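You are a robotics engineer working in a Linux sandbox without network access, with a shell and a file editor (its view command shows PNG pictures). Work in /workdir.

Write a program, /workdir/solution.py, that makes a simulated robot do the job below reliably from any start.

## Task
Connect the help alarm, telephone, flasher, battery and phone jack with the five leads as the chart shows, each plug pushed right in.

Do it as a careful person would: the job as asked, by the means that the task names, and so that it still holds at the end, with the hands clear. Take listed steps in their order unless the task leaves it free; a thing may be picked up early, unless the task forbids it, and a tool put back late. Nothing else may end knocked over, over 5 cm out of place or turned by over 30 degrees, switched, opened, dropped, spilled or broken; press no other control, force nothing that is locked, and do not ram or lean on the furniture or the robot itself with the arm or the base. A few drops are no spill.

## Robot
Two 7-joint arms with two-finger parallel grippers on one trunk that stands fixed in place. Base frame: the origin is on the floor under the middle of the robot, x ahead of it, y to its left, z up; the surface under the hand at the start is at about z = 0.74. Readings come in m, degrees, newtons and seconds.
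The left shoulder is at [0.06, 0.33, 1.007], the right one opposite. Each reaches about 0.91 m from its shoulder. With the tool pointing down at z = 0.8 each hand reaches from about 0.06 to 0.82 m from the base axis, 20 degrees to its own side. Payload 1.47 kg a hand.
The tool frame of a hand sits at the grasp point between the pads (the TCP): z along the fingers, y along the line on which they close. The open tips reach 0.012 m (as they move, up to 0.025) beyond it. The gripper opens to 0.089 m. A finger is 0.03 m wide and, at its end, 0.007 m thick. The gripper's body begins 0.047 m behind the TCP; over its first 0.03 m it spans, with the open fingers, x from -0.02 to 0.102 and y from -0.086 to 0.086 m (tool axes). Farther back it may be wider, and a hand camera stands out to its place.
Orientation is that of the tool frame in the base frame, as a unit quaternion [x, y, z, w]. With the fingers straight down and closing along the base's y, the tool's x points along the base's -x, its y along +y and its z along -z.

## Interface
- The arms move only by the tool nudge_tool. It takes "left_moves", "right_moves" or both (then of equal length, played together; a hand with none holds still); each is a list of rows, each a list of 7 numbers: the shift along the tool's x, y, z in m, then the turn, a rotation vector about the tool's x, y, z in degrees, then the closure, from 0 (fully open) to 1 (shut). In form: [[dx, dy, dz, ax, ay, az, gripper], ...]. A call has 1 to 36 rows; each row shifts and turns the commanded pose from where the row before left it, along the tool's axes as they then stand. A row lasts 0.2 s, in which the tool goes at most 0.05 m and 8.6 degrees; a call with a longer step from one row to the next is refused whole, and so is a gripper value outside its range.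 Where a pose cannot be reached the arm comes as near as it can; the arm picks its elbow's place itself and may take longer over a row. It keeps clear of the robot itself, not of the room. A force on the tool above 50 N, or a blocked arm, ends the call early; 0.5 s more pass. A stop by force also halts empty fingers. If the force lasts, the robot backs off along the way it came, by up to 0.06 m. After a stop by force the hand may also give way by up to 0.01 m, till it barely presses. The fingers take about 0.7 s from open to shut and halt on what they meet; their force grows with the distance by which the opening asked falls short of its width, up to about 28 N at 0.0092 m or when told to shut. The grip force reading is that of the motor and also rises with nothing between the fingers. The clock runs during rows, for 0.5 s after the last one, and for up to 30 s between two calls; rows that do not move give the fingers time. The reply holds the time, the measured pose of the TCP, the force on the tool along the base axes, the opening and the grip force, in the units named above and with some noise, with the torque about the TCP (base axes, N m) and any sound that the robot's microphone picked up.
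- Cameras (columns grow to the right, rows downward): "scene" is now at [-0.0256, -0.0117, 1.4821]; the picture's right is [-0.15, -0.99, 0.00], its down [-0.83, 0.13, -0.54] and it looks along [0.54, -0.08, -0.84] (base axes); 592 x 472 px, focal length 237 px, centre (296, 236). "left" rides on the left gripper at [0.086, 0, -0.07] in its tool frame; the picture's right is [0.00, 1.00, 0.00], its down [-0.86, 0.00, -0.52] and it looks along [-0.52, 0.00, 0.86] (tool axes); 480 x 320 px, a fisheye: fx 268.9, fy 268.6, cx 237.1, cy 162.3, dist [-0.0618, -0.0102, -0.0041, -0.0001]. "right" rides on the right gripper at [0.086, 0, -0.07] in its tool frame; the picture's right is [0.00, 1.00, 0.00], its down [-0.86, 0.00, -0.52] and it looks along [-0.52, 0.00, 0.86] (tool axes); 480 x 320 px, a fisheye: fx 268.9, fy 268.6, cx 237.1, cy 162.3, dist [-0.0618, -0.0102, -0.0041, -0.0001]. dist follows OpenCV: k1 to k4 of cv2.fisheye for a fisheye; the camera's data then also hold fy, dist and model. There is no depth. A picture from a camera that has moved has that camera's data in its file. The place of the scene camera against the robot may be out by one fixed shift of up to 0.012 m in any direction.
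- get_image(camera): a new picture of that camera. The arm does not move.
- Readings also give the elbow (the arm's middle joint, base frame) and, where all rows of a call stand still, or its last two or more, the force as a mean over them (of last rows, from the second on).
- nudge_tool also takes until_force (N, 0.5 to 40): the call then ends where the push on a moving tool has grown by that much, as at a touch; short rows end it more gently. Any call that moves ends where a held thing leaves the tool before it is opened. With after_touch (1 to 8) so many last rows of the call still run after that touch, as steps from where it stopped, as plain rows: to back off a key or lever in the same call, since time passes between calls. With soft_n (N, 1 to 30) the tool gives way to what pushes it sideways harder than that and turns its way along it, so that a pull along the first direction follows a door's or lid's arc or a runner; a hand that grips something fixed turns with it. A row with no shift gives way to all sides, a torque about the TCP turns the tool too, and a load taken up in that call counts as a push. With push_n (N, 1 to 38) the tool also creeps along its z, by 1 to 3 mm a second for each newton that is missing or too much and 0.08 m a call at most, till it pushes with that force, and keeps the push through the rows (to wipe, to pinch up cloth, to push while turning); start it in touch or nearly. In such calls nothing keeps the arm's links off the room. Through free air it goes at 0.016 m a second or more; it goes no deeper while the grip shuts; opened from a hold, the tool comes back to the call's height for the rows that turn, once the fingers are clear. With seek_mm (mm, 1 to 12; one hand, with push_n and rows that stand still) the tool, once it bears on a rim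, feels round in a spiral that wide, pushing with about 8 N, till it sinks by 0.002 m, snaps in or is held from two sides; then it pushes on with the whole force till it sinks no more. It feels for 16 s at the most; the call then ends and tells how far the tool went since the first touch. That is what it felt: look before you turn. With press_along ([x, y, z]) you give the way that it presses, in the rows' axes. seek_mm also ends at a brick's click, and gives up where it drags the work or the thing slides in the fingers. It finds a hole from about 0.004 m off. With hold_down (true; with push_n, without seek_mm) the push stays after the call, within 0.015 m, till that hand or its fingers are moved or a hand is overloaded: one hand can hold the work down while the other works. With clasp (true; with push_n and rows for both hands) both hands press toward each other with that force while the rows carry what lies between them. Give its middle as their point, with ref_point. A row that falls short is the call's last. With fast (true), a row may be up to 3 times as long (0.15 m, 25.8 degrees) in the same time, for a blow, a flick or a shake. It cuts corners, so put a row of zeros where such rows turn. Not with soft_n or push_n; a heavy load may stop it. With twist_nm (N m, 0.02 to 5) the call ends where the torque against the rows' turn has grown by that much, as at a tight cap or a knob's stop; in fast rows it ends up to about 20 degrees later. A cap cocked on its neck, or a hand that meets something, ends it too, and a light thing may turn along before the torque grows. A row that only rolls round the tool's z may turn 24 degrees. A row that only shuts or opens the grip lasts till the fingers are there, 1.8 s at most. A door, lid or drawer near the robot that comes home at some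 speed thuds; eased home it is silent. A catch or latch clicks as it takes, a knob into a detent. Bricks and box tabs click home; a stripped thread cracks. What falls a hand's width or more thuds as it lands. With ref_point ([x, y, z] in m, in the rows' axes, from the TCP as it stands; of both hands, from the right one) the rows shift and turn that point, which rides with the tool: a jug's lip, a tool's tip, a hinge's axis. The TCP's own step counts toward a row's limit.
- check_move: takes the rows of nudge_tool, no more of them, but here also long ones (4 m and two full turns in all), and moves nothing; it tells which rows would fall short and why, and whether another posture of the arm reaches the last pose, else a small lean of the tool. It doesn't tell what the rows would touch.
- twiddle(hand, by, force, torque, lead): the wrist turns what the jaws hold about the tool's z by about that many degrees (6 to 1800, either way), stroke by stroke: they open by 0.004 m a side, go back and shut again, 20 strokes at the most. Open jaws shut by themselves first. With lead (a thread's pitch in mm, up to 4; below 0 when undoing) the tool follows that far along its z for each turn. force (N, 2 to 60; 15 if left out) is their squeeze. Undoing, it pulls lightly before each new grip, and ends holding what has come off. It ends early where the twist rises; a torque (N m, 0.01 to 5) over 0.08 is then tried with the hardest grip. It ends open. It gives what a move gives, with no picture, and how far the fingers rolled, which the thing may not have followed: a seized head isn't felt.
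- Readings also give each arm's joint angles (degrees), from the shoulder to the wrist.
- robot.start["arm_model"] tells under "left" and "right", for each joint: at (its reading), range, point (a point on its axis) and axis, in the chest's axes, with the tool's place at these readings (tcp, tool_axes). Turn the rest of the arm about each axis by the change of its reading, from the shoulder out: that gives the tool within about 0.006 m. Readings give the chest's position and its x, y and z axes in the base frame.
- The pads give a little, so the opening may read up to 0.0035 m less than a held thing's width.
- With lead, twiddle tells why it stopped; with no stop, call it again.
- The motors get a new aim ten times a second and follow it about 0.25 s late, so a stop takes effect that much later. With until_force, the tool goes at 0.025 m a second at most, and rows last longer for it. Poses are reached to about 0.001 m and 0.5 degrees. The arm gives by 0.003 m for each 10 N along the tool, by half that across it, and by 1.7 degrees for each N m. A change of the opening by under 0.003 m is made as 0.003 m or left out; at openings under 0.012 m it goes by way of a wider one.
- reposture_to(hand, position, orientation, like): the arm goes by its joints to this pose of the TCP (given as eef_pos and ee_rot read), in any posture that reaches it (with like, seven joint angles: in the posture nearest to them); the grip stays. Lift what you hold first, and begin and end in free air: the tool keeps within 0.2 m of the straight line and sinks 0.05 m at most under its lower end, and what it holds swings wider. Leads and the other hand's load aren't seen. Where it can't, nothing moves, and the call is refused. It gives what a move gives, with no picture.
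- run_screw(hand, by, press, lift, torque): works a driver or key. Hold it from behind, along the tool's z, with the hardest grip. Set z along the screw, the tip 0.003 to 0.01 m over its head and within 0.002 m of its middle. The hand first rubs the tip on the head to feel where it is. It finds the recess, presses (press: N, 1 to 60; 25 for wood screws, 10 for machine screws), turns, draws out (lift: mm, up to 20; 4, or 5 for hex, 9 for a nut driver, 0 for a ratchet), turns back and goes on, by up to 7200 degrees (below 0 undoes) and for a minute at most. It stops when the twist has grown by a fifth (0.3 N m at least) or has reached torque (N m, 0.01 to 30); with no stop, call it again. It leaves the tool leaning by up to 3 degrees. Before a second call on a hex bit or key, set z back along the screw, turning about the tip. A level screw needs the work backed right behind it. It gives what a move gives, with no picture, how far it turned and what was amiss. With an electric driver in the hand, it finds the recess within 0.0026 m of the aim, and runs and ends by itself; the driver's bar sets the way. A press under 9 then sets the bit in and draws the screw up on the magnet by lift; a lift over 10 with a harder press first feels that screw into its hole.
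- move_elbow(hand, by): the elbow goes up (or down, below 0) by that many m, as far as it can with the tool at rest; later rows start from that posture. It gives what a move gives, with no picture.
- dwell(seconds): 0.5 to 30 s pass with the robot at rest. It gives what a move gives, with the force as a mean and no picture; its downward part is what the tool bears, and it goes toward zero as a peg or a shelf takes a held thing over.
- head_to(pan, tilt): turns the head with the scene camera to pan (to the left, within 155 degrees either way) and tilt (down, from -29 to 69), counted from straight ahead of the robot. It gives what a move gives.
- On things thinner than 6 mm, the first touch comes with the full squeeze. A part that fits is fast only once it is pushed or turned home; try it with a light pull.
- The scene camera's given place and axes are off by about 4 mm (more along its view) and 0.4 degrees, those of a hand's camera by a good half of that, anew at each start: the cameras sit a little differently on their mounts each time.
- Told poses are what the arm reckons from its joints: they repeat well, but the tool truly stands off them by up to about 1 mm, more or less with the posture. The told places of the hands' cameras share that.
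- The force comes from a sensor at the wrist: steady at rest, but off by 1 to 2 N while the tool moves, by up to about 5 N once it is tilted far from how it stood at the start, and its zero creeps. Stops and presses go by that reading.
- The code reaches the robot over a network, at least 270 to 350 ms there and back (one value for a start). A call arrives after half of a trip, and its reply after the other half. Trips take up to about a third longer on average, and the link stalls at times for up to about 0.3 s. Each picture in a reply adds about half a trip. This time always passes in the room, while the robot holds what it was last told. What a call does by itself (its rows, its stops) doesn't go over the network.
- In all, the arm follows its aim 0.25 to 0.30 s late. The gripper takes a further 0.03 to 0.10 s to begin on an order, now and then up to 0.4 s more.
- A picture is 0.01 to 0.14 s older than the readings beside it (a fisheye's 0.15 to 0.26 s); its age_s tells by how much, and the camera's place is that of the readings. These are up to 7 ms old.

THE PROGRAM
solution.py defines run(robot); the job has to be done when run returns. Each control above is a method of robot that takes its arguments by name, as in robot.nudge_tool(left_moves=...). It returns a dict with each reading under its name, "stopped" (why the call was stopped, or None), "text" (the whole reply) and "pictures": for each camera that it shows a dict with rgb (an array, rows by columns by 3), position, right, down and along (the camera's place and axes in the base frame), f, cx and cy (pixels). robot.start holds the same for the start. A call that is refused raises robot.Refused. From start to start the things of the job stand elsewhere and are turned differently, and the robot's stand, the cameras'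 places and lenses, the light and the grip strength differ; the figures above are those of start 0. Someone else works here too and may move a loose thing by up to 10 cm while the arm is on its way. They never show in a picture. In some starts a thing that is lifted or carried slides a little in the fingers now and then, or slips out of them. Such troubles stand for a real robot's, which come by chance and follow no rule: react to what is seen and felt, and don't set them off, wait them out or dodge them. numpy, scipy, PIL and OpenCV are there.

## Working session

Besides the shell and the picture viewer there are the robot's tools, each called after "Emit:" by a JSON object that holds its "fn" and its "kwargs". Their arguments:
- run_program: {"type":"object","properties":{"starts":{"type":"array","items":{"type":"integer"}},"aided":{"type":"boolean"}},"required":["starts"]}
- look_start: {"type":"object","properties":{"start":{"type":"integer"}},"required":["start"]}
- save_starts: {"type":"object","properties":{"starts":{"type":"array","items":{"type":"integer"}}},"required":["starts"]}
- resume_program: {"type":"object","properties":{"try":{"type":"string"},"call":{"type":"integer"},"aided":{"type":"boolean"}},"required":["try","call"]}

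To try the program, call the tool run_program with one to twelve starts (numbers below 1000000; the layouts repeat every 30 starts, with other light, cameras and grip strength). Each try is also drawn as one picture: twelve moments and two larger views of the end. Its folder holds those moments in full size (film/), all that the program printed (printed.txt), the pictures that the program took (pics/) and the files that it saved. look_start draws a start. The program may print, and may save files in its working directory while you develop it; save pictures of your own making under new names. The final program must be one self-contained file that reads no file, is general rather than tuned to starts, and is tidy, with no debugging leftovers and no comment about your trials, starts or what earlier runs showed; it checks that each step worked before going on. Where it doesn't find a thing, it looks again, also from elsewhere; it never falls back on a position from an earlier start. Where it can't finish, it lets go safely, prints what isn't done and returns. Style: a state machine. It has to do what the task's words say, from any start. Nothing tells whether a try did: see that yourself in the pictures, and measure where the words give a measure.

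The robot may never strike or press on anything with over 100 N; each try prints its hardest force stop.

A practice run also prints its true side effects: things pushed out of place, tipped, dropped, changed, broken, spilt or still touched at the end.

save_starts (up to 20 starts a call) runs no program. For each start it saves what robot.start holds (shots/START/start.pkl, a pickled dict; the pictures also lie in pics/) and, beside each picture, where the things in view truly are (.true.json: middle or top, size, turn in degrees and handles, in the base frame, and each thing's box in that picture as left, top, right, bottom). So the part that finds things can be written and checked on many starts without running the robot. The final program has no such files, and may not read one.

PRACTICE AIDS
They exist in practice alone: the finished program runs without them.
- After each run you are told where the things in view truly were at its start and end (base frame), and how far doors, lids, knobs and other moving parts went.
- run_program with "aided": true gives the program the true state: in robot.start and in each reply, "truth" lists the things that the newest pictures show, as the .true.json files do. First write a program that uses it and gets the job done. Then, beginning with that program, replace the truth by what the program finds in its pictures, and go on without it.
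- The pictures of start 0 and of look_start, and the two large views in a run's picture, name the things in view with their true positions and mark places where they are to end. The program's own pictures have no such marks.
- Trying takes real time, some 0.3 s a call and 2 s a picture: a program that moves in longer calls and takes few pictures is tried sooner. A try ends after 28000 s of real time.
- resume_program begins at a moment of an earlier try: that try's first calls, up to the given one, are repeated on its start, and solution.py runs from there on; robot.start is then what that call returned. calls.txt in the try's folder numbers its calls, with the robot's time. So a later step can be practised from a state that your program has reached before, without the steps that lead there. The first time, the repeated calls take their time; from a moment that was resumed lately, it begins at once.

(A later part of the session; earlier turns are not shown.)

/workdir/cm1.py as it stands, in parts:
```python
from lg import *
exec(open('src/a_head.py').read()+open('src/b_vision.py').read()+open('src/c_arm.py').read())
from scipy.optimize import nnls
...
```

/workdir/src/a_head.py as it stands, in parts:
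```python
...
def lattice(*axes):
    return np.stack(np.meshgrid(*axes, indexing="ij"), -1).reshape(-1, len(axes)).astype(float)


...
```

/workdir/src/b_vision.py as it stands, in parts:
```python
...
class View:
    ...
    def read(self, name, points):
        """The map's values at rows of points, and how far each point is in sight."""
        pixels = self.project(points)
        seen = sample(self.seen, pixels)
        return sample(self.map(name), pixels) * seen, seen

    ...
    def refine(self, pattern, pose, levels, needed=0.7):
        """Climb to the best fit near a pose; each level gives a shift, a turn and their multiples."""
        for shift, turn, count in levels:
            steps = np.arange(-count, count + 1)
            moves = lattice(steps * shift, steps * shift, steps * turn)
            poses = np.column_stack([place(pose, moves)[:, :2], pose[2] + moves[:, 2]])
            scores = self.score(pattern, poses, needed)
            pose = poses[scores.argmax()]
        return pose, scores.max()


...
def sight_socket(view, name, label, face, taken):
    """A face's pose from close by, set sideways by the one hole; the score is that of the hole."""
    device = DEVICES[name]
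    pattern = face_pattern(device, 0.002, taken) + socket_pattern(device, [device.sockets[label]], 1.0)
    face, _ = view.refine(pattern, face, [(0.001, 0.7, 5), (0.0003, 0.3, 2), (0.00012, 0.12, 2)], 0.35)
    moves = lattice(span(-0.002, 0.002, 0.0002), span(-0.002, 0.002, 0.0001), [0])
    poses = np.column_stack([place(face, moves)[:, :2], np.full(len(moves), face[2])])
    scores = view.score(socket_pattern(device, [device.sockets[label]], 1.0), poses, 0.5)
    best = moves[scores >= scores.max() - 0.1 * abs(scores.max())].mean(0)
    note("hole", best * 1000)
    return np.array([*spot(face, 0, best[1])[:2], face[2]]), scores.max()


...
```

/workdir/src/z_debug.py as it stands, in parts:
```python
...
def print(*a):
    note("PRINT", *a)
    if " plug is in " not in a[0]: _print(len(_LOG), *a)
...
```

```bash
cd /workdir && cat src/e_job.py src/z_debug.py build.sh
```

```text
# --------------------------------------------------------------------------- the job

PLAIN_FACE = 2.9        # scores from which a face and a plug count as found
PLAIN_PLUG = 0.62
GUARD = 4.0             # N at which a move near the things is stopped
TRIES = 9               # setbacks after which a lead is given up

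# Where the hands look from: forward and to the side of the row's middle, and the height.
VIEWPOINTS = [(-0.17, 0.19, 0.26), (-0.22, 0.29, 0.26), (-0.12, 0.13, 0.24), (-0.27, 0.16, 0.28)]
# Where the nose is tried (left, up) after it has met the socket's rim so many times.
SEARCH = np.array([(0, 0), (0, 1.5), (0, -1.5), (1.5, 0), (-1.5, 0)]) / 1000


class State(Enum):
    SURVEY = auto()     # find the devices and the loose plugs
    CHOOSE = auto()     # the next plug, its hand and its way
    HOVER = auto()      # look at the plug from close by
    PICK = auto()
    CARRY = auto()
    LAY = auto()        # put the plug down at a better place
    ALIGN = auto()      # sight the socket through the fingers
    HOLD = auto()       # the other hand holds the device down
    PUSH = auto()
    RELEASE = auto()
    RECOVER = auto()    # after a setback: put down what is held and clear the hands
    FINISH = auto()


@dataclass
class Task:
    """One plug's move: into the socket at one end of its lead, or first to a resting place."""
    colour: str
    end: tuple
    plug: np.ndarray
    rest: np.ndarray
    arm: Arm
    grip: Grip
    joints: np.ndarray
    cost: float
    misses: int = 0         # how often the nose has met the socket's rim
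    mouth: Pose = None      # the hand's pose with the nose at the socket's mouth
    zero: np.ndarray = None
    peak: float = 0.0       # the hardest push before the snap

    @property
    def kind(self):
        return kind_of(self.colour)


class Job:
    def __init__(self, robot):
        self.rig = Rig(robot)
        self.row = np.array([0.63, 0.0, 0.0])       # the middle of the devices' fronts; straight ahead at first
        self.faces, self.plugs, self.views = {}, {}, []
        self.home = set()                           # the sockets whose plugs are pushed right in
        self.setbacks = Counter()
        self.task = self.helper = self.hemmed = None
        self.carrying = False

    def run(self):
        state = State.SURVEY
        while state is not None:
            try:
                state = getattr(self, state.name.lower())()
            except Setback as setback:
                print(f"{state.name}: {setback}")
                self.setbacks[self.task.colour if self.task else None] += 1
                state = State.RECOVER if self.setbacks.total() < 4 * TRIES else State.FINISH

    def open_ends(self, colour):
        return [end for end in CHART[colour] if end not in self.home]

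    def taken(self, name):
        return [label for device, label in self.home if device == name]

    def leads_to_do(self):
        """The leads that are not done or given up; one that is half done comes first."""
        leads = [colour for colour in CHART if self.open_ends(colour) and self.setbacks[colour] < TRIES]
        return sorted(leads, key=lambda colour: (self.setbacks[colour] // 3, len(self.open_ends(colour))))

    # ---- SURVEY

    def survey(self):
        self.task, self.hemmed, self.views = None, None, []
        for viewpoint in VIEWPOINTS:
            self.look_round(*viewpoint)
            lost = self.locate_devices()
            if not lost:
                self.locate_plugs()
                if all(len(self.plugs[c]) == len(self.open_ends(c)) for c in self.leads_to_do()[:1]):
                    break
        if lost:
            raise Setback(f"the {lost[0]} was not found")
        return State.CHOOSE

    def look_round(self, forward, side, height):
        """Both hands look at the devices' fronts and then straight down at the table."""
        poses = {arm: [tool_pose(spot(self.row, forward, arm.side * side, height), self.row[2], pitch)
                       for pitch in (20, 0)] for arm in self.rig.arms}
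        for arm in sorted(poses, key=lambda arm: -arm.side * local(self.row, arm.pose.position)[1]):
            arm.rise()
            arm.aim_fingers(FULL_OPENING)
            if not (arm.can_follow(poses[arm]) and np.linalg.norm(arm.pose.position - poses[arm][0].position) < 0.05):
                joints, cost = arm.chain.plan(poses[arm])
                if np.isinf(cost):
                    del poses[arm]
                else:
                    arm.enter(poses[arm][0], joints)
        for turn in range(2 if poses else 0):
            self.rig.play({arm: arm.rows([own[turn]]) + [arm.still()] * 2 for arm, own in poses.items()})
            self.views += [arm.look(calibrate=not self.home and turn == 0) for arm in poses]

    def locate_devices(self):
        """Fit each device where it was, or else search for it; gives the names of those not found."""
        lost = []
        for name in DEVICES:
            taken = self.taken(name)
            views = [view for view in self.views if view.axes[2, 2] > -0.75]
            finds = [rated_face(view, name, self.faces[name], taken) for view in views if name in self.faces]
            if not any(score >= PLAIN_FACE for _, score in finds):
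                finds += [find_face(view, name, taken) for view in views]
            face, score = max(finds, key=lambda find: find[1], default=(None, 0))
            note("face", name, face, score, [f[1] for f in finds])
            if score >= PLAIN_FACE or (name in self.faces and score >= 0.7 * PLAIN_FACE):
                self.faces[name] = face
                for view in views:
                    view.hide(device_box(name, face))
            else:
                lost.append(name)
        if not lost:
            ends = np.array([self.faces["phone jack"], self.faces["flasher"]])
            across = ends[0] - ends[1]
            self.row = np.array([*ends.mean(0)[:2], np.degrees(np.arctan2(-across[0], across[1]))])
        return lost

    def mask(self, view):
        """Leave the devices and the plugs in them out of a view."""
        for name, face in self.faces.items():
            view.hide(device_box(name, face, 0.002))
        for end in self.home:
            side = socket_of(end).side
            view.hide(box(self.faces[end[0]], [-0.036, 0], [side - 0.009, side + 0.009], [0.028, 0.044]))
        return view

    def locate_plugs(self):
        finds = [(pose, score, colour) for view in map(self.mask, self.views)
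                 for colour in CHART if self.open_ends(colour) for pose, score in find_plugs(view, colour)]
        finds = [find for find in apart(finds) if find[1] >= PLAIN_PLUG]
        note("plugs", finds)
        self.plugs = {colour: [pose for pose, _, own in finds if own == colour][:len(self.open_ends(colour))]
                      for colour in CHART}

    # ---- CHOOSE

    def choose(self):
        for colour in self.leads_to_do():
            self.task = self.next_move(colour)
            if self.task:
                return State.HOVER
            print(f"CHOOSE: no way is seen for the {colour} lead")
            self.setbacks[colour] += 3
        return State.SURVEY if self.leads_to_do() else State.FINISH

    def next_move(self, colour):
        """The best move for a lead: its left plug belongs in its left socket, so that it gets no loop."""
        ends = sorted(self.open_ends(colour), key=lambda end: local(self.row, self.socket_place(end))[1])
        plugs = sorted(self.plugs[colour], key=lambda plug: local(self.row, plug)[1])
        pairs = list(zip(plugs, ends)) if len(plugs) == len(ends) else [(p, e) for p in plugs for e in ends]
        pairs.sort(key=lambda pair: np.linalg.norm(pair[0][:2] - self.socket_place(pair[1])[:2]))
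        for plug, end in pairs:
            hemmed = self.hemmed is not None and np.linalg.norm(self.hemmed[0][:2] - plug[:2]) < 0.005
            task = None if hemmed else self.plan_move(colour, end, plug, None, FIRM_GRIPS)
            task = task or self.plan_relay(colour, end, plug, self.hemmed[1] if hemmed else FIRM_GRIPS)
            if task:
                return task
        return None

    def socket_place(self, end):
        return spot(self.faces[end[0]], 0, socket_of(end).side, SOCKET_AXIS)

    def may_need_helper(self, end):
        """A round plug cannot bear down on a loose device, so the left hand may have to."""
        return DEVICES[end[0]].friction != FIXED and not socket_of(end).kind.keyed

    def goal_pose(self, end, rest, grip, gap=STAND_OFF):
        return socket_pose(self.faces[end[0]], socket_of(end), grip, gap) if rest is None else grasp_pose(rest, grip)

    def plan_move(self, colour, end, plug, rest, grips):
        """The easiest way to take a plug to its socket or to a resting place, if there is one."""
        arms = [self.rig.right] if rest is None and self.may_need_helper(end) else self.rig.arms
        for grip in grips:
            start = grasp_pose(plug, grip)
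            way = carry_route(start, self.goal_pose(end, rest, grip), self.faces, nose_reach(colour, grip))
            if way is None or not clear_of_devices([start], self.faces, margin=0.003):
                continue
            route = [at_height(start, ENTRY), start, *way, self.goal_pose(end, rest, grip, -0.01)]
            tasks = [Task(colour, end, plug, rest, arm, grip, *arm.chain.plan(route)) for arm in arms]
            task = min(tasks, key=lambda task: task.cost - 2 * task.arm.side * local(self.row, route[-1].position)[1])
            if np.isfinite(task.cost):
                return task
        return None

    def resting_places(self, colour, end, near):
        """Bare places on the table within the lead's reach, those near a point and the socket first."""
        face, side = self.faces[end[0]], socket_of(end).side
        moves = lattice(span(-0.25, -0.07, 0.02), side + span(-0.20, 0.20, 0.02), [-28, 0, 28])
        rests = np.column_stack([place(face, moves)[:, :2], face[2] + moves[:, 2]])
        cost = np.linalg.norm(rests[:, :2] - near[:2], axis=1) + np.hypot(moves[:, 0], moves[:, 1] - side) * 1.3 \
            + np.abs(moves[:, 2]) * 0.002
        usable = bare(self.views, rests) & (np.abs(local(self.row, rests)[:, 1]) < 0.42)
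        for other in set(CHART[colour]) & self.home:
            usable &= np.linalg.norm(rests[:, :2] - self.socket_place(other)[:2], axis=1) < 0.29
        return rests[usable][np.argsort(cost[usable])]

    def plan_relay(self, colour, end, plug, grips):
        """A move to a bare place from which the plug can be taken to its socket in one go."""
        for rest in self.resting_places(colour, end, plug)[:120]:
            onward = self.plan_move(colour, end, rest, None, FIRM_GRIPS[:1])
            leeway = onward and all(self.plan_move(colour, end, rest + (0, 0, turn), None, FIRM_GRIPS)
                                    for turn in (-7, 7))
            task = leeway and self.plan_move(colour, end, plug, rest, grips)
            if task:
                return task
        return None

    # ---- HOVER, PICK, CARRY, LAY

    def make_room(self, arm, points):
        """Take the other hand aside if it is near any of the points."""
        other = self.rig.other(arm)
        needed = max(other.side * local(self.row, point)[1] for point in points) + 0.25
        if other.side * local(self.row, other.pose.position)[1] < needed - 0.01:
            for forward in (-0.17, -0.12, -0.22):
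                pose = tool_pose(spot(self.row, forward, other.side * min(needed, 0.40), 0.28), self.row[2], 0)
                joints, cost = other.chain.plan([pose])
                if np.isfinite(cost):
                    return other.enter(pose, joints)

    def hover(self):
        task, arm = self.task, self.task.arm
        grasp = grasp_pose(task.plug, task.grip)
        self.make_room(arm, [grasp.position, self.goal_pose(task.end, task.rest, task.grip).position])
        arm.enter(at_height(grasp, ENTRY), task.joints)
        arm.aim_fingers(task.grip.opening)
        arm.go(at_height(grasp, OVER - 0.02))
        for _ in range(3):
            arm.go(shifted(grasp_pose(task.plug, task.grip), LOOK_RISE * UP), until_force=GUARD)
            view = self.mask(arm.look())
            finds = [pose for pose, score in find_plugs(view, task.colour)
                     if score >= PLAIN_PLUG - 0.1 and np.linalg.norm(pose[:2] - task.plug[:2]) < 0.025
                     and abs(wrap(pose[2] - task.plug[2])) < 30]
            if not finds:
                raise Setback(f"the {task.colour} plug is no longer where it was seen")
            change = finds[0] - task.plug
            task.plug[:] = finds[0]
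            note("hover", change, [clutter(view, task.plug, g) for g in [task.grip] + LIGHT_GRIPS])
            if np.linalg.norm(change[:2]) < 0.008 and abs(wrap(change[2])) < 10:
                break
        if task.grip in FIRM_GRIPS and clutter(view, task.plug, task.grip) > 0.04:
            grips = sorted(LIGHT_GRIPS, key=lambda grip: clutter(view, task.plug, grip) + 4 * abs(grip.along))
            turn = self.setbacks[task.colour] % len(grips)
            self.hemmed = (task.plug, grips[turn:] + grips[:turn])
            return State.CHOOSE
        return State.PICK

    def pick(self):
        task, arm = self.task, self.task.arm
        grasp = grasp_pose(task.plug, task.grip)
        arm.go(shifted(grasp, 0.015 * UP), until_force=GUARD)
        arm.move(grasp, step=0.003, until_force=GUARD - 1)
        if arm.pose.position[2] > grasp.position[2] + 0.002:
            raise Setback(f"something lies beside the {task.colour} plug")
        arm.set_fingers(0)
        self.check_grip()
        self.carrying, self.grasped = True, arm.pose
        self.sag = self.grasped.position[2] - grasp.position[2]
        self.reference = arm.look()
        return State.CARRY

    def check_grip(self):
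        task = self.task
        firm = task.grip in FIRM_GRIPS
        error = task.arm.opening - task.kind.width
        if (abs(error) > 0.0012) if firm else not (0.002 < task.arm.opening < 0.024):
            self.carrying = self.carrying and task.arm.opening > 0.002
            raise Setback(f"the fingers do not hold the {task.colour} plug alone ({task.arm.opening:.4f} m)")

    def carry(self):
        task, arm = self.task, self.task.arm
        goal = shifted(self.goal_pose(task.end, task.rest, task.grip), self.sag * UP)
        route = carry_route(arm.pose, goal, self.faces, nose_reach(task.colour, task.grip))
        if route is None:
            raise Setback("there is no way past the devices")
        arm.go(*(route if task.rest is None else route[:-1]), until_force=GUARD + 1)
        self.check_grip()
        return State.ALIGN if task.rest is None else State.LAY

    def lay(self):
        self.put_down(self.task.rest)
        return State.SURVEY

    def put_down(self, rest):
        arm = self.task.arm
        arm.move(shifted(grasp_pose(rest, self.task.grip), (self.sag + 0.0005) * UP), until_force=GUARD - 1)
        self.let_go()

    def let_go(self):
        arm = self.task.arm
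        arm.set_fingers(arm.opening + 0.011)
        self.carrying = False
        arm.nudge(0.06 * UP, step=0.02)

    # ---- ALIGN, HOLD, PUSH, RELEASE

    def sighting_pose(self, gap=STAND_OFF):
        task = self.task
        left, up = SEARCH[task.misses]
        return shifted(self.goal_pose(task.end, None, task.grip, gap),
                       left * leftward(self.faces[task.end[0]][2]) + (up + self.sag + 0.0004) * UP)

    def align(self):
        task, arm, name = self.task, self.task.arm, self.task.end[0]
        for _ in range(4):
            view = arm.look()
            face, score = sight_socket(view, name, task.end[1], self.faces[name], self.taken(name))
            change = face - self.faces[name]
            note("align", change, score)
            self.faces[name] = face
            if np.linalg.norm(self.sighting_pose().position - arm.pose.position) < 0.004 and abs(change[2]) < 2:
                break
            arm.go(self.sighting_pose(), until_force=GUARD)
        self.check_grip()
        task.mouth, task.zero, task.peak = self.sighting_pose(task.kind.nose), arm.force, 0.0
        arm.go(self.sighting_pose(task.kind.nose + 0.003), step=0.008)
        self.rig.sounds.discard("snap")
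        return State.PUSH

    def bearing(self, push):
        """How hard to bear down on the plug, so that a loose device does not slide under a push."""
        spare = DEVICES[self.task.end[0]].friction - push
        return 0.0 if self.helper else np.clip(5 - 0.9 * spare, 0, 21 if self.task.kind.keyed else 5)

    def push(self):
        """Push in short steps, giving way sideways, till the plug has snapped in and goes no further."""
        task, arm = self.task, self.task.arm
        yaw, friction = self.faces[task.end[0]][2], DEVICES[task.end[0]].friction
        axes = np.array([ahead(yaw), leftward(yaw), UP])
        for _ in range(25):
            back, side, down = axes @ (arm.force - task.zero) * (-1, 1, 1)
            offset = axes @ (arm.pose.position - task.mouth.position)
            depth, snapped = offset[0], "snap" in self.rig.sounds
            note("push", *(1000 * offset), back, side, down, snapped)
            if not snapped:
                task.peak = max(task.peak, back)
            elif back > task.peak + (4 if task.kind.keyed else np.clip(19 - task.peak, 1, 5)):
                break
            on_rim = depth < 0.002 and back > min(friction - 2, 12)
            if on_rim or back > 39 or depth > task.kind.nose + 0.007:
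                break
            if back > friction and self.may_need_helper(task.end) and not (snapped and friction > 15) and not self.helper:
                return State.HOLD
            if depth < 0 and back < 1:
                step = (0.002, 0, 0) - offset
            else:
                wanted = self.bearing(back + 2) if depth > 0.002 else 0
                step = (0.002 if depth < 0.003 or back > 30 else 0.003, 0.00015 * side,
                        np.clip(0.00025 * (down - wanted), -0.002, 0.001))
            arm.press(step @ axes)
        arm.relax()
        if snapped:
            return State.RELEASE
        task.misses += 1
        if task.misses == len(SEARCH) or not on_rim:
            raise Setback(f"the {task.colour} plug did not go home ({1000 * depth:.0f} mm in, at {back:.0f} N)")
        arm.go(self.sighting_pose(), step=0.01)
        return State.ALIGN

    def hold(self):
        """The left hand's finger tips press straight down on the device, and draw it a little towards the plug."""
        helper, name = self.rig.left, self.task.end[0]
        for route in press_routes(self.faces[name], DEVICES[name], socket_of(self.task.end)):
            joints, cost = helper.chain.plan(route)
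            if np.isfinite(cost):
                break
        else:
            raise Setback(f"the left hand cannot reach the top of the {name}")
        helper.enter(route[0], joints)
        self.helper = helper
        helper.aim_fingers(0)
        helper.go(route[1], shifted(route[2], 0.005 * UP), step=0.025)
        wanted = helper.force + (40 - DEVICES[name].friction) * UP + 4 * ahead(self.faces[name][2])
        helper.press(-0.008 * UP)
        for _ in range(7):
            note("hold", helper.force, wanted, 1000 * (helper.pose.position - route[2].position), 1000 * helper.strain)
            if np.linalg.norm(helper.pose.position - route[2].position) > 0.012:
                break
            if np.linalg.norm(wanted - helper.force) < 4:
                return State.PUSH
            helper.press(-0.8 * helper.give(wanted - helper.force))
        raise Setback(f"the left hand found no hold on the {name}")

    def lift_helper(self):
        if self.helper:
            helper, self.helper = self.helper, None
            helper.relax()
            over = shifted(helper.pose, 0.05 * UP)
            helper.move(over, at_height(shifted(over, -0.09 * over.axes[:, 2]), ENTRY))

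    def release(self):
        task, arm = self.task, self.task.arm
        self.let_go()
        self.lift_helper()
        view = arm.look()
        self.home.add(task.end)
        print(f"the {task.colour} plug is in {task.end[1]} of the {task.end[0]}")
        return State.SURVEY

    # ---- RECOVER, FINISH

    def recover(self):
        if self.carrying and self.task.mouth:
            self.task.arm.relax()
            self.task.arm.nudge(-0.03 * ahead(self.faces[self.task.end[0]][2]), step=0.005)
        self.lift_helper()
        if self.carrying:
            self.carrying = False
            task, arm = self.task, self.task.arm
            for rest in [*self.resting_places(task.colour, task.end, arm.pose.position)[:40], task.plug]:
                route = carry_route(arm.pose, grasp_pose(rest, task.grip), self.faces, nose_reach(task.colour, task.grip))
                if route and arm.can_follow(route):
                    arm.move(*route[:-1], until_force=GUARD + 3)
                    break
            arm.move(at_height(arm.pose, self.grasped.position[2] + 0.0005), until_force=GUARD - 1)
            self.let_go()
        elif self.task and self.task.arm.pose.position[2] < TABLE + 0.1:
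            self.let_go()
        return State.SURVEY

    def finish(self):
        for arm in self.rig.arms:
            arm.rise()
        for colour in CHART:
            for device, label in self.open_ends(colour):
                print(f"not done: the {colour} lead is not in {label} of the {device}")


def run(robot):
    Job(robot).run()


# ---- DEBUG
import pickle as _pk, time as _tm, traceback as _tb
np.set_printoptions(suppress=True, precision=4, linewidth=220)
_LOG, _NOTES = [], open("notes.txt", "w")
def _fmt(x):
    if isinstance(x, (float, np.floating)): return "%.2f" % x if abs(x) > 0.1 else "%.4f" % x
    if isinstance(x, (list, tuple)): return "[" + " ".join(map(_fmt, x)) + "]"
    return str(x)
def note(*a):
    _NOTES.write("  %d " % len(_LOG) + " ".join(map(_fmt, a)) + "\n"); _NOTES.flush()
_print = print
def print(*a):
    note("PRINT", *a)
    if " plug is in " not in a[0]: _print(len(_LOG), *a)
class _Robot:
    def __init__(s, r): s.r, s.start, s.Refused = r, r.start, r.Refused; _LOG.append(("start", {}, r.start))
    def __getattr__(s, n):
        def f(**k):
            try: r = getattr(s.r, n)(**k)
            except s.Refused as e:
                _LOG.append((n, k, {"refused": str(e)})); raise
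            _LOG.append((n, k, r))
            if r.get("stopped") or r.get("heard"): note("!", n, r.get("stopped"), r.get("heard"))
            return r
        return f
_STATES = []
def _wrap(name):
    g = getattr(Job, name)
    def f(self):
        t = self.task
        snap = dict(faces={k: v.copy() for k, v in self.faces.items()}, home=set(self.home), row=self.row.copy(),
                    mounts={a.name: a.mount for a in self.rig.arms},
                    task=t and dict(colour=t.colour, end=t.end, plug=t.plug.copy(), rest=t.rest, arm=t.arm.name, grip=tuple(t.grip), misses=t.misses))
        _STATES.append((name, len(_LOG), snap))
        _NOTES.write("%s call %d t %.0f real %.0f %s\n" % (name.upper(), len(_LOG), self.rig.readings["t"], _tm.time() - _T0,
                     "" if name != "hover" else " ".join(map(_fmt, (t.colour, t.end, t.arm.name, t.plug, t.rest, tuple(t.grip), t.cost, np.degrees(t.joints).round())))))
        if LIMIT and len(self.home) >= LIMIT and name == "survey": return None
        return g(self)
    setattr(Job, name, f)
for _s in State: _wrap(_s.name.lower())
_T0 = _tm.time()
def run(robot):
    job = None
    try:
        job = Job(_Robot(robot)); job.run()
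    except Exception:
        _print(_tb.format_exc()[-900:]); note(_tb.format_exc())
    finally:
        _pk.dump(dict(log=_LOG, states=_STATES), open("log.pkl", "wb"))
        _print("home", len(job.home), "calls", len(_LOG), "real %.0f" % (_tm.time() - _T0))
#!/bin/bash
# build.sh [LIMIT] : debug build ; build.sh final
cd /workdir
if [ "$1" = final ]; then cat src/[a-e]_*.py | grep -v '^ *note(' > solution.py
else cat src/[a-e]_*.py src/z_debug.py > solution.py; echo "LIMIT = ${1:-0}" >> solution.py; fi
python3 -m py_compile solution.py && wc -l solution.py
```

```bash
cd /workdir && python3 - <<'E'
import re
p='src/b_vision.py'; s=open(p).read()
s=s.replace("moves = lattice(steps * shift, steps * shift, steps * turn)","moves = lattice(steps * shift, steps * shift, np.unique(steps * turn))")
s=s.replace("[(0.001, 0.7, 5), (0.0003, 0.3, 2), (0.00012, 0.12, 2)], 0.35)","[(0.001, 0, 7), (0.0003, 0, 2), (0.00012, 0, 2)], 0.35)")
open(p,'w').write(s)
E
./build.sh 0; cat lg.py an1.py; ls runs | tail -5
```

```text
1362 solution.py
import pickle,glob,sys,numpy as np
np.set_printoptions(suppress=True,precision=4,linewidth=200)
def load(run,start):
    d=pickle.load(open(glob.glob(f'/workdir/runs/{int(run):03d}_start{start}*')[0]+'/log.pkl','rb')); return d['log'],d['states']
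def show(L,a,b,hs=('left','right')):
    for i in range(a,min(b,len(L))):
        n,k,r=L[i]
        if 't' not in r or 'left_eef_pos' not in r: print(i,n,k if n=='get_image' else r.get('refused')); continue
        print(i,n[:6],'t',r['t'],{x:y for x,y in k.items() if 'moves' not in x and x not in('position','orientation','like','press_along')},*[f"{h[0]} {r[h+'_eef_pos']} F {r.get(h+'_mean force',r[h+'_contact_force'])} w {r[h+'_width']}" for h in hs],(r['stopped'] or '')[:70],r.get('heard',''))
if __name__=='__main__':
    L,S=load(*sys.argv[1:3]); show(L,int(sys.argv[3]),int(sys.argv[4]),sys.argv[5:] or ('left','right'))
from lg import *
exec(open('src/a_head.py').read())
TN={'help alarm':'help alarm unit','telephone':'big button telephone','battery':'backup power pack'}
def tface(t): y=t['yaw']+90; return np.r_[(np.array(t['centre'])-ahead(y)*t['size'][1]/2)[:2],y]
def truth(L,i,name,back=60):
    for j in range(i,max(-1,i-back),-1):
        T=[t for t in L[j][2].get('truth',[]) if t['name']==name]
        if T: return T
    return []
if __name__=='__main__':
  for s in sys.argv[2:]:
    L,S=load(sys.argv[1],s)
    for k,(n,i,sn) in enumerate(S):
        if n in('align','push') and S[k-1][0] in ('carry','align'):
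            d=sn['task']['end'][0]; T=truth(L,i-1,TN.get(d))
            f=sn['faces'][d]
            print(s,n,sn['task']['end'],(np.r_[local(tface(T[0]),f)*1000,f[2]-tface(T[0])[2]].round(1) if T else f),end=' | ' if n=='align' else '\n')
009_start57
009_start58
010_start0
010_start31
010_start34
```

Emit:
{"fn": "run_program", "kwargs": {"starts": [0,31,34], "aided": true}}

```text
start 0: the program ran to its end; ended at 680 s after 355 calls; force stops 1, the hardest at 52 N; side effects: none; picture: runs/011_start0/film.png
truly, at the start (base frame, m): grey lead middle [0.36, 0.093, 0.744]; grey plug middle [0.466, 0.172, 0.746], turned -75.0 degrees; grey plug middle [0.491, 0.075, 0.746], turned -75.0 degrees; blue lead middle [0.322, 0.147, 0.743]; blue plug middle [0.436, 0.214, 0.746], turned -82.0 degrees; blue plug middle [0.45, 0.115, 0.746], turned -82.0 degrees; yellow lead middle [0.4, -0.333, 0.743]; yellow plug middle [0.532, -0.319, 0.746], turned -106.0 degrees; yellow plug middle [0.504, -0.415, 0.746], turned -106.0 degrees; red lead middle [0.404, -0.056, 0.743]; red plug middle [0.508, 0.024, 0.746], turned -76.0 degrees; red plug middle [0.532, -0.074, 0.746], turned -72.0 degrees; black lead middle [0.379, -0.169, 0.744]; black plug middle [0.438, -0.053, 0.746], turned -52.0 degrees; black plug middle [0.506, -0.131, 0.746], turned -51.0 degrees; big button telephone middle [0.634, 0.197, 0.795], turned -78.0 degrees
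truly, at the end (base frame, m): grey lead middle [0.386, 0.058, 0.75]; grey plug middle [0.466, 0.169, 0.747], turned -61.0 degrees; grey plug middle [0.527, 0.042, 0.775], turned -84.0 degrees; blue lead middle [0.432, 0.075, 0.756]; blue plug middle [0.549, 0.179, 0.776], turned -77.0 degrees; blue plug middle [0.544, -0.009, 0.776], turned -79.0 degrees; yellow lead middle [0.386, -0.368, 0.743]; yellow plug middle [0.514, -0.34, 0.747], turned -92.0 degrees; yellow plug middle [0.504, -0.415, 0.746], turned -98.0 degrees; red lead middle [0.513, -0.228, 0.769]; red plug middle [0.561, -0.112, 0.776], turned -77.0 degrees; red plug middle [0.583, -0.191, 0.776], turned -83.0 degrees; black lead middle [0.519, -0.35, 0.763]; black plug middle [0.589, -0.246, 0.776], turned -84.0 degrees; black plug middle [0.611, -0.407, 0.776], turned -81.0 degrees; big button telephone middle [0.634, 0.197, 0.795], turned -78.0 degrees
to was refused: it found no way there; nothing moved
327 SURVEY: reposture_to was refused: it found no way there; nothing moved
328 SURVEY: reposture_to was refused: it found no way there; nothing moved
329 SURVEY: reposture_to was refused: it found no way there; nothing moved
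330 SURVEY: reposture_to was refused: it found no way there; nothing moved
331 SURVEY: reposture_to was refused: it found no way there; nothing moved
332 SURVEY: reposture_to was refused: it found no way there; nothing moved
333 SURVEY: reposture_to was refused: it found no way there; nothing moved
334 SURVEY: reposture_to was refused: it found no way there; nothing moved
335 SURVEY: reposture_to was refused: it found no way there; nothing moved
336 SURVEY: reposture_to was refused: it found no way there; nothing moved
337 SURVEY: reposture_to was refused: it found no way there; nothing moved
338 SURVEY: reposture_to was refused: it found no way there; nothing moved
339 SURVEY: reposture_to was refused: it found no way there; nothing moved
340 SURVEY: reposture_to was refused: it found no way there; nothing moved
341 SURVEY: reposture_to was refused: it found no way there; nothing moved
342 SURVEY: reposture_to was refused: it found no way there; nothing moved
343 SURVEY: reposture_to was refused: it found no way there; nothing moved
344 SURVEY: reposture_to was refused: it found no way there; nothing moved
345 SURVEY: reposture_to was refused: it found no way there; nothing moved
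346 SURVEY: reposture_to was refused: it found no way there; nothing moved
347 SURVEY: reposture_to was refused: it found no way there; nothing moved
348 SURVEY: reposture_to was refused: it found no way there; nothing moved
349 SURVEY: reposture_to was refused: it found no way there; nothing moved
350 SURVEY: reposture_to was refused: it found no way there; nothing moved
351 SURVEY: reposture_to was refused: it found no way there; nothing moved
352 SURVEY: reposture_to was refused: it found no way there; nothing moved
353 SURVEY: reposture_to was refused: it found no way there; nothing moved
354 SURVEY: reposture_to was refused: it found no way there; nothing moved
355 SURVEY: reposture_to was refused: it found no way there; nothing moved
356 not done: the grey lead is not in LINE of the help alarm
356 not done: the grey lead is not in LINE of the phone jack
356 not done: the yellow lead is not in BELL of the help alarm
356 not done: the yellow lead is not in BELL of the flasher
home 6 calls 356 real 1558

start 31: the program ran to its end; ended at 546 s after 287 calls; force stops 1, the hardest at 50 N; side effects: none; picture: runs/011_start31/film.png
truly, at the start (base frame, m): grey lead middle [0.355, 0.109, 0.743]; grey plug middle [0.462, 0.187, 0.746], turned -76.0 degrees; grey plug middle [0.486, 0.09, 0.746], turned -76.0 degrees; blue lead middle [0.255, 0.284, 0.742]; blue plug middle [0.37, 0.348, 0.746], turned -83.0 degrees; blue plug middle [0.382, 0.249, 0.746], turned -83.0 degrees; yellow lead middle [0.377, -0.396, 0.743]; yellow plug middle [0.468, -0.3, 0.746], turned -66.0 degrees; yellow plug middle [0.509, -0.391, 0.746], turned -66.0 degrees; red lead middle [0.371, -0.042, 0.743]; red plug middle [0.47, 0.043, 0.746], turned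 -72.0 degrees; red plug middle [0.501, -0.052, 0.746], turned -72.0 degrees; black lead middle [0.39, -0.217, 0.743]; black plug middle [0.502, -0.15, 0.746], turned -82.0 degrees; black plug middle [0.517, -0.249, 0.746], turned -82.0 degrees; backup power pack middle [0.663, -0.16, 0.784], turned -78.0 degrees
truly, at the end (base frame, m): grey lead middle [0.355, 0.109, 0.743]; grey plug middle [0.462, 0.187, 0.746], turned -76.0 degrees; grey plug middle [0.486, 0.09, 0.746], turned -76.0 degrees; blue lead middle [0.354, 0.206, 0.75]; blue plug middle [0.514, 0.22, 0.776], turned -78.0 degrees; blue plug middle [0.396, 0.245, 0.746], turned -32.0 degrees; yellow lead middle [0.377, -0.396, 0.743]; yellow plug middle [0.469, -0.3, 0.747], turned -66.0 degrees; yellow plug middle [0.509, -0.391, 0.746], turned -66.0 degrees; red lead middle [0.443, -0.14, 0.756]; red plug middle [0.543, -0.056, 0.776], turned -85.0 degrees; red plug middle [0.566, -0.152, 0.776], turned -78.0 degrees; black lead middle [0.475, -0.274, 0.758]; black plug middle [0.577, -0.206, 0.776], turned -79.0 degrees; black plug middle [0.603, -0.355, 0.776], turned -81.0 degrees; big button telephone middle [0.598, 0.239, 0.795], turned -78.0 degrees
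Y: reposture_to was refused: it found no way there; nothing moved
261 SURVEY: reposture_to was refused: it found no way there; nothing moved
262 SURVEY: reposture_to was refused: it found no way there; nothing moved
263 SURVEY: reposture_to was refused: it found no way there; nothing moved
264 SURVEY: reposture_to was refused: it found no way there; nothing moved
265 SURVEY: reposture_to was refused: it found no way there; nothing moved
266 SURVEY: reposture_to was refused: it found no way there; nothing moved
267 SURVEY: reposture_to was refused: it found no way there; nothing moved
268 SURVEY: reposture_to was refused: it found no way there; nothing moved
269 SURVEY: reposture_to was refused: it found no way there; nothing moved
270 SURVEY: reposture_to was refused: it found no way there; nothing moved
271 SURVEY: reposture_to was refused: it found no way there; nothing moved
272 SURVEY: reposture_to was refused: it found no way there; nothing moved
273 SURVEY: reposture_to was refused: it found no way there; nothing moved
274 SURVEY: reposture_to was refused: it found no way there; nothing moved
275 SURVEY: reposture_to was refused: it found no way there; nothing moved
276 SURVEY: reposture_to was refused: it found no way there; nothing moved
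277 SURVEY: reposture_to was refused: it found no way there; nothing moved
278 SURVEY: reposture_to was refused: it found no way there; nothing moved
279 SURVEY: reposture_to was refused: it found no way there; nothing moved
280 SURVEY: reposture_to was refused: it found no way there; nothing moved
281 SURVEY: reposture_to was refused: it found no way there; nothing moved
282 SURVEY: reposture_to was refused: it found no way there; nothing moved
283 SURVEY: reposture_to was refused: it found no way there; nothing moved
284 SURVEY: reposture_to was refused: it found no way there; nothing moved
285 SURVEY: reposture_to was refused: it found no way there; nothing moved
286 SURVEY: reposture_to was refused: it found no way there; nothing moved
287 SURVEY: reposture_to was refused: it found no way there; nothing moved
288 SURVEY: reposture_to was refused: it found no way there; nothing moved
288 not done: the blue lead is not in PHONE of the help alarm
288 not done: the grey lead is not in LINE of the help alarm
288 not done: the grey lead is not in LINE of the phone jack
288 not done: the yellow lead is not in BELL of the help alarm
288 not done: the yellow lead is not in BELL of the flasher
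home 5 calls 288 real 1125

start 34: the program ran to its end; ended at 558 s after 284 calls; force stops 0; side effects: none; picture: runs/011_start34/film.png
truly, at the start (base frame, m): grey lead middle [0.41, 0.15, 0.743]; grey plug middle [0.543, 0.199, 0.746], turned -86.0 degrees; grey plug middle [0.521, 0.103, 0.746], turned -86.0 degrees; blue lead middle [0.446, 0.37, 0.743]; blue plug middle [0.578, 0.372, 0.746], turned -111.0 degrees; blue plug middle [0.542, 0.279, 0.746], turned -112.0 degrees; yellow lead middle [0.367, -0.174, 0.743]; yellow plug middle [0.495, -0.165, 0.746], turned -108.0 degrees; yellow plug middle [0.472, -0.261, 0.746], turned -112.0 degrees; red lead middle [0.416, 0.018, 0.743]; red plug middle [0.541, 0.043, 0.746], turned -100.0 degrees; red plug middle [0.528, -0.054, 0.746], turned -101.0 degrees; black lead middle [0.337, -0.061, 0.741]; black plug middle [0.461, 0.011, 0.746], turned -77.0 degrees; black plug middle [0.449, -0.094, 0.747], turned -77.0 degrees; backup power pack middle [0.713, -0.196, 0.784], turned -95.0 degrees
truly, at the end (base frame, m): grey lead middle [0.41, 0.15, 0.743]; grey plug middle [0.543, 0.199, 0.746], turned -86.0 degrees; grey plug middle [0.521, 0.103, 0.746], turned -86.0 degrees; blue lead middle [0.446, 0.37, 0.743]; blue plug middle [0.578, 0.372, 0.746], turned -111.0 degrees; blue plug middle [0.542, 0.279, 0.746], turned -112.0 degrees; yellow lead middle [0.39, -0.265, 0.744]; yellow plug middle [0.517, -0.179, 0.747], turned -58.0 degrees; yellow plug middle [0.487, -0.26, 0.747], turned -62.0 degrees; red lead middle [0.488, -0.111, 0.757]; red plug middle [0.588, -0.053, 0.775], turned -105.0 degrees; red plug middle [0.622, -0.16, 0.776], turned -95.0 degrees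; black lead middle [0.454, -0.268, 0.753]; black plug middle [0.58, -0.373, 0.776], turned -97.0 degrees; black plug middle [0.465, -0.155, 0.747], turned -20.0 degrees; backup power pack middle [0.713, -0.196, 0.784], turned -95.0 degrees
it found no way there; nothing moved
259 SURVEY: reposture_to was refused: it found no way there; nothing moved
260 SURVEY: reposture_to was refused: it found no way there; nothing moved
261 SURVEY: reposture_to was refused: it found no way there; nothing moved
262 SURVEY: reposture_to was refused: it found no way there; nothing moved
263 SURVEY: reposture_to was refused: it found no way there; nothing moved
264 SURVEY: reposture_to was refused: it found no way there; nothing moved
265 SURVEY: reposture_to was refused: it found no way there; nothing moved
266 SURVEY: reposture_to was refused: it found no way there; nothing moved
267 SURVEY: reposture_to was refused: it found no way there; nothing moved
268 SURVEY: reposture_to was refused: it found no way there; nothing moved
269 SURVEY: reposture_to was refused: it found no way there; nothing moved
270 SURVEY: reposture_to was refused: it found no way there; nothing moved
271 SURVEY: reposture_to was refused: it found no way there; nothing moved
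272 SURVEY: reposture_to was refused: it found no way there; nothing moved
273 SURVEY: reposture_to was refused: it found no way there; nothing moved
274 SURVEY: reposture_to was refused: it found no way there; nothing moved
275 SURVEY: reposture_to was refused: it found no way there; nothing moved
276 SURVEY: reposture_to was refused: it found no way there; nothing moved
277 SURVEY: reposture_to was refused: it found no way there; nothing moved
278 SURVEY: reposture_to was refused: it found no way there; nothing moved
279 SURVEY: reposture_to was refused: it found no way there; nothing moved
280 SURVEY: reposture_to was refused: it found no way there; nothing moved
281 SURVEY: reposture_to was refused: it found no way there; nothing moved
282 SURVEY: reposture_to was refused: it found no way there; nothing moved
283 SURVEY: reposture_to was refused: it found no way there; nothing moved
284 SURVEY: reposture_to was refused: it found no way there; nothing moved
285 not done: the red lead is not in POWER of the help alarm
285 not done: the black lead is not in 5 V of the battery
285 not done: the blue lead is not in PHONE of the help alarm
285 not done: the blue lead is not in LINE of the telephone
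285 not done: the grey lead is not in LINE of the help alarm
285 not done: the grey lead is not in LINE of the phone jack
285 not done: the yellow lead is not in BELL of the help alarm
285 not done: the yellow lead is not in BELL of the flasher
home 2 calls 285 real 1213
```

```bash
cd /workdir && cat > nt.py <<'E'
import sys,glob,re
def show(run,start,a=0,b=10**9,skip=('face','plugs')):
    f=glob.glob(f'/workdir/runs/{int(run):03d}_start{start}*')[0]+'/notes.txt'
    last=None;pushes=[]
    def flush():
        if pushes:
            print('    push',' | '.join(pushes)); pushes.clear()
    for l in open(f):
        l=l.rstrip()
        m=re.match(r'\s+(\d+) (\S+)',l); k=re.match(r'(\w+) call (\d+)',l)
        i=int(m.group(1)) if m else int(k.group(2)) if k else a
        if not a<=i<=b: continue
        if m and m.group(2) in skip: continue
        if m and m.group(2)=='push':
            v=l.split()[2:]; pushes.append('%.1f:%.0f,%.0f,%.0f%s'%(float(v[0]),float(v[3]),float(v[4]),float(v[5]),'*' if v[6]=='True' else '')); continue
        if m and m.group(2)=='!' and 'snap' in l and 'None' in l: continue
        if k and k.group(1) in('CHOOSE','CARRY','PUSH','RELEASE','PICK','ALIGN'): continue
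        flush(); print(l[:230])
    flush()
if __name__=='__main__':
    A=sys.argv; show(A[1],A[2],int(A[3]) if len(A)>3 else 0,int(A[4]) if len(A)>4 else 10**9,() if len(A)>5 else ('face','plugs','hole'))
E
python3 nt.py 11 0 0 329
```

```text
SURVEY call 1 t 0 real 0
HOVER call 9 t 8 real 17 red [battery 12 V] right [ 0.5296 -0.0747 15.6   ] None [7 0.0000 0.0010 0.0310] 0.41 [ -41.   22.   79.  110.  -28.   61. -147.]
  13 hover [0.0029 0.0014 1.9   ] [0.0000 0.0000 0.0000 0.0000]
  19 align [ 0.0026 -0.0002  0.    ] 0.86
    push -3.0:-0,-0,-0 | 1.5:0,-0,-0 | 3.0:3,-1,1 | 4.2:6,-1,2 | 4.8:9,-1,2 | 6.3:13,-1,4 | 7.2:17,-2,4 | 11.6:15,-1,2* | 11.9:19,-1,4* | 12.9:24,-2,5*
  33 PRINT the red plug is in 12 V of the battery
SURVEY call 33 t 59 real 134
HOVER call 42 t 70 real 152 red [help alarm POWER] right [ 0.5101  0.0222 28.7   ] None [7 0.0000 0.0010 0.0310] 0.33 [ -20.   30.   72.  101.  -34.   65. -148.]
  47 hover [-0.0006  0.0016  0.6   ] [0.0000 0.0000 0.0000 0.0000]
  53 align [0.0026 0.0006 0.    ] 0.83
    push -3.2:-0,-0,-0 | 2.1:1,0,0 | 3.3:3,-0,1 | 4.9:7,-1,3 | 6.0:10,-2,5
HOLD call 58 t 110 real 241
  61 hold [-1.39  1.75  4.36] [ 3.2876  1.2383 31.94  ] [-0.0552  0.5154  0.2842] [-0.7 -0.5 -3.6]
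  62 hold [ 4.41 -1.46 20.87] [ 3.2876  1.2383 31.94  ] [-1.0552  1.0154  0.2842] [ -8.6484   3.5265 -22.2836]
  63 hold [ 6.45 -3.06 27.16] [ 3.2876  1.2383 31.94  ] [-1.3552  1.2154  0.3842] [-10.6064   4.1577 -28.6773]
  64 hold [ 3.34 -0.68 29.52] [ 3.2876  1.2383 31.94  ] [-1.2552  1.1154  0.3842] [-10.4435   3.6022 -30.2407]
    push 6.3:8,-1,3 | 6.8:12,-1,3 | 9.7:13,-2,4 | 11.2:15,-1,3* | 11.6:20,-1,3*
  74 PRINT the red plug is in POWER of the help alarm
SURVEY call 74 t 138 real 308
HOVER call 83 t 150 real 329 black [battery 5 V] right [ 0.4433 -0.0545 59.5   ] None [7 0.0000 0.0010 0.0310] 0.75 [ 131.   26. -106.  123.   33.   63.  131.]
  88 hover [ 0.003  -0.0016  0.    ] [0.0000 0.0000 0.0996 0.0000]
  94 align [ 0.0038 -0.0005  0.    ] 1.42
    push -3.0:0,-0,-0 | 1.6:0,-0,-0 | 3.1:2,1,-0 | 4.9:6,0,1 | 5.8:10,1,2 | 7.0:15,1,4 | 7.9:20,1,5 | 11.6:17,1,4* | 12.6:24,1,7*
  107 PRINT the black plug is in 5 V of the battery
SURVEY call 107 t 205 real 497
HOVER call 115 t 219 real 520 black [flasher POWER] right [ 0.5106 -0.1402 52.8   ] None [7 0.0000 0.0010 0.0310] 0.23 [ 43.  -2. -22. 120.   3.  56. 146.]
  119 hover [0.0033 0.0011 0.5   ] [0.0000 0.0000 0.0000 0.11]
  121 ! nudge_tool stopped in row 7 (right hand): the force on the tool changed by as much as was asked; the commanded pose now lies on the row's line, as far along as the tool got None
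  124 ! nudge_tool stopped in row 1 (right hand): the force on the tool changed by as much as was asked; the commanded pose now lies on the row's line, as far along as the tool got None
  124 PRINT CARRY: the right hand did not get where it was sent (stopped in row 1 (right hand): the force on the tool changed by as much as was asked; the commanded pose now lies on the row's line, as far along as the tool got)
RECOVER call 124 t 247 real 608
  125 ! nudge_tool stopped in row 3 (right hand): the force on the tool changed by as much as was asked; the commanded pose now lies on the row's line, as far along as the tool got None
  126 ! nudge_tool stopped in row 4 (right hand): the force on the tool changed by as much as was asked; the commanded pose now lies on the row's line, as far along as the tool got None
SURVEY call 128 t 258 real 678
HOVER call 136 t 271 real 701 black [flasher POWER] right [ 0.5106 -0.1447 58.9   ] None [7 0.0000 0.0010 0.0310] 0.23 [ 41.  -2. -20. 120.   4.  56. 139.]
  140 hover [0.0036 0.0019 0.6   ] [0.16 0.17 0.0000 0.17]
HOVER call 140 t 285 real 717 black [flasher POWER] right [ 0.5141 -0.1428 59.5   ] [ 0.5461 -0.373   6.52  ] [0 0.0020 0.0045 0.0250] 0.42 [ 70.   5. -49. 112.   4.  64. 139.]
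  145 hover [0.0003 0.0005 0.7   ] [0.19 0.19 0.0000 0.10]
  148 ! nudge_tool stopped in row 1 (right hand): the force on the tool passed its limit at 52 N (the readings are from after the stop); the commanded pose is now the measured one None
  150 ! nudge_tool stopped in row 2 (right hand): the force on the tool changed by as much as was asked; the commanded pose now lies on the row's line, as far along as the tool got None
  150 PRINT CARRY: the right hand did not get where it was sent (stopped in row 2 (right hand): the force on the tool changed by as much as was asked; the commanded pose now lies on the row's line, as far along as the tool got)
RECOVER call 150 t 306 real 773
  151 ! nudge_tool stopped in row 2 (right hand): the force on the tool changed by as much as was asked; the commanded pose now lies on the row's line, as far along as the tool got None
  152 ! nudge_tool stopped in row 2 (right hand): the force on the tool changed by as much as was asked; the commanded pose now lies on the row's line, as far along as the tool got None
SURVEY call 154 t 313 real 797
HOVER call 162 t 326 real 815 black [flasher POWER] right [ 0.4802 -0.1282 73.7   ] None [7 0.0000 0.0010 0.0310] 0.23 [ 40.  -5. -17. 123.   5.  57. 127.]
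  166 hover [0.0035 0.0019 0.6   ] [0.0000 0.0000 0.0000 0.0000]
  172 align [ 0.0042 -0.0018  0.    ] 0.90
  174 align [-0.0005 -0.0001  0.    ] 0.90
    push -2.7:-0,-0,0 | 1.6:-0,0,-0 | 3.5:3,1,1 | 4.8:6,1,3 | 5.9:9,1,3 | 7.0:13,2,5 | 8.1:16,2,4 | 8.9:20,1,3 | 12.7:16,1,0* | 13.2:22,2,2*
  188 PRINT the black plug is in POWER of the flasher
SURVEY call 188 t 387 real 978
HOVER call 196 t 400 real 998 blue [telephone LINE] left [0.4336 0.2134 9.5   ] None [7 0.0000 0.0010 0.0310] 0.0626 [  18.  -21.    1.  139.   -4.   56. -149.]
  200 hover [ 0.0023  0.0003 -1.6   ] [0.0000 0.0000 0.0000 0.0000]
  206 align [0.0009 0.0012 0.    ] 0.81
    push -2.5:-0,-0,-0 | 2.0:1,0,-1 | 2.6:3,0,-1 | 3.6:6,1,2 | 6.6:7,1,3 | 7.6:12,3,7 | 10.3:15,4,10 | 12.7:16,3,12* | 12.9:20,4,14*
  219 PRINT the blue plug is in LINE of the telephone
SURVEY call 219 t 445 real 1092
HOVER call 227 t 453 real 1107 blue [help alarm PHONE] left [ 0.4504  0.1118 23.4   ] None [7 0.0000 0.0010 0.0310] 0.0000 [  37.   -8.   -5.  126.   -8.   58. -120.]
  232 hover [ 0.0011  0.0013 -1.2   ] [0.0000 0.0000 0.0000 0.0000]
  238 align [0.0051 0.0008 0.    ] 0.92
  240 align [-0.     -0.0002  0.    ] 0.90
    push -3.2:-0,0,0 | 2.3:-0,0,-0 | 2.8:3,2,1 | 4.2:4,2,1 | 7.0:5,2,3 | 7.7:9,4,5 | 10.4:10,5,6 | 13.0:10,3,6* | 15.3:14,4,9* | 15.3:17,4,11*
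  254 PRINT the blue plug is in PHONE of the help alarm
SURVEY call 254 t 510 real 1235
HOVER call 263 t 525 real 1258 grey [help alarm LINE] left [ 0.4894  0.0729 11.2   ] None [7 0.0000 0.0010 0.0310] 0.0000 [  34.    1.   -0.  117.   -6.   57. -132.]
  267 hover [0.004  0.0013 3.3   ] [0.0000 0.0000 0.0000 0.0000]
  273 align [0.0054 0.0017 0.    ] 0.91
  275 align [ 0.     -0.0001  0.    ] 0.91
    push -3.1:0,-0,-0 | 2.1:-0,0,-0 | 3.8:0,-0,-0 | 5.1:4,2,2 | 8.0:6,2,3 | 9.6:8,2,4 | 10.1:12,4,7 | 13.8:12,3,8 | 17.5:12,3,8 | 21.5:10,3,7
  286 PRINT PUSH: the grey plug did not go home (21 mm in, at 10 N)
RECOVER call 286 t 567 real 1359
  288 ! nudge_tool stopped in row 1 (left hand): the force on the tool changed by as much as was asked; the commanded pose now lies on the row's line, as far along as the tool got None
  289 ! nudge_tool stopped in row 1 (left hand): the force on the tool changed by as much as was asked; the commanded pose now lies on the row's line, as far along as the tool got None
SURVEY call 291 t 575 real 1384
HOVER call 299 t 584 real 1399 grey [help alarm LINE] left [0.5303 0.0307 6.5   ] None [7 0.0000 0.0010 0.0310] 0.0000 [  33.   11.    2.  104.   -6.   60. -136.]
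  303 PRINT HOVER: the grey plug is no longer where it was seen
RECOVER call 303 t 593 real 1408
SURVEY call 303 t 593 real 1408
HOVER call 319 t 618 real 1488 grey [phone jack LINE] right [ 0.4751  0.17   30.2   ] [  0.4814   0.2517 -23.66  ] [7 0.0000 0.0010 0.0310] 0.0000 [  10.   47.   66.   76.  -47.   78. -135.]
  324 PRINT HOVER: the grey plug is no longer where it was seen
RECOVER call 324 t 667 real 1540
SURVEY call 324 t 667 real 1540
  325 PRINT SURVEY: reposture_to was refused: it found no way there; nothing moved
RECOVER call 325 t 667 real 1541
SURVEY call 325 t 667 real 1541
  326 PRINT SURVEY: reposture_to was refused: it found no way there; nothing moved
RECOVER call 326 t 667 real 1541
SURVEY call 326 t 667 real 1541
  327 PRINT SURVEY: reposture_to was refused: it found no way there; nothing moved
RECOVER call 327 t 667 real 1541
SURVEY call 327 t 667 real 1541
  328 PRINT SURVEY: reposture_to was refused: it found no way there; nothing moved
RECOVER call 328 t 667 real 1542
SURVEY call 328 t 667 real 1542
  329 PRINT SURVEY: reposture_to was refused: it found no way there; nothing moved
RECOVER call 329 t 667 real 1542
SURVEY call 329 t 667 real 1542
```

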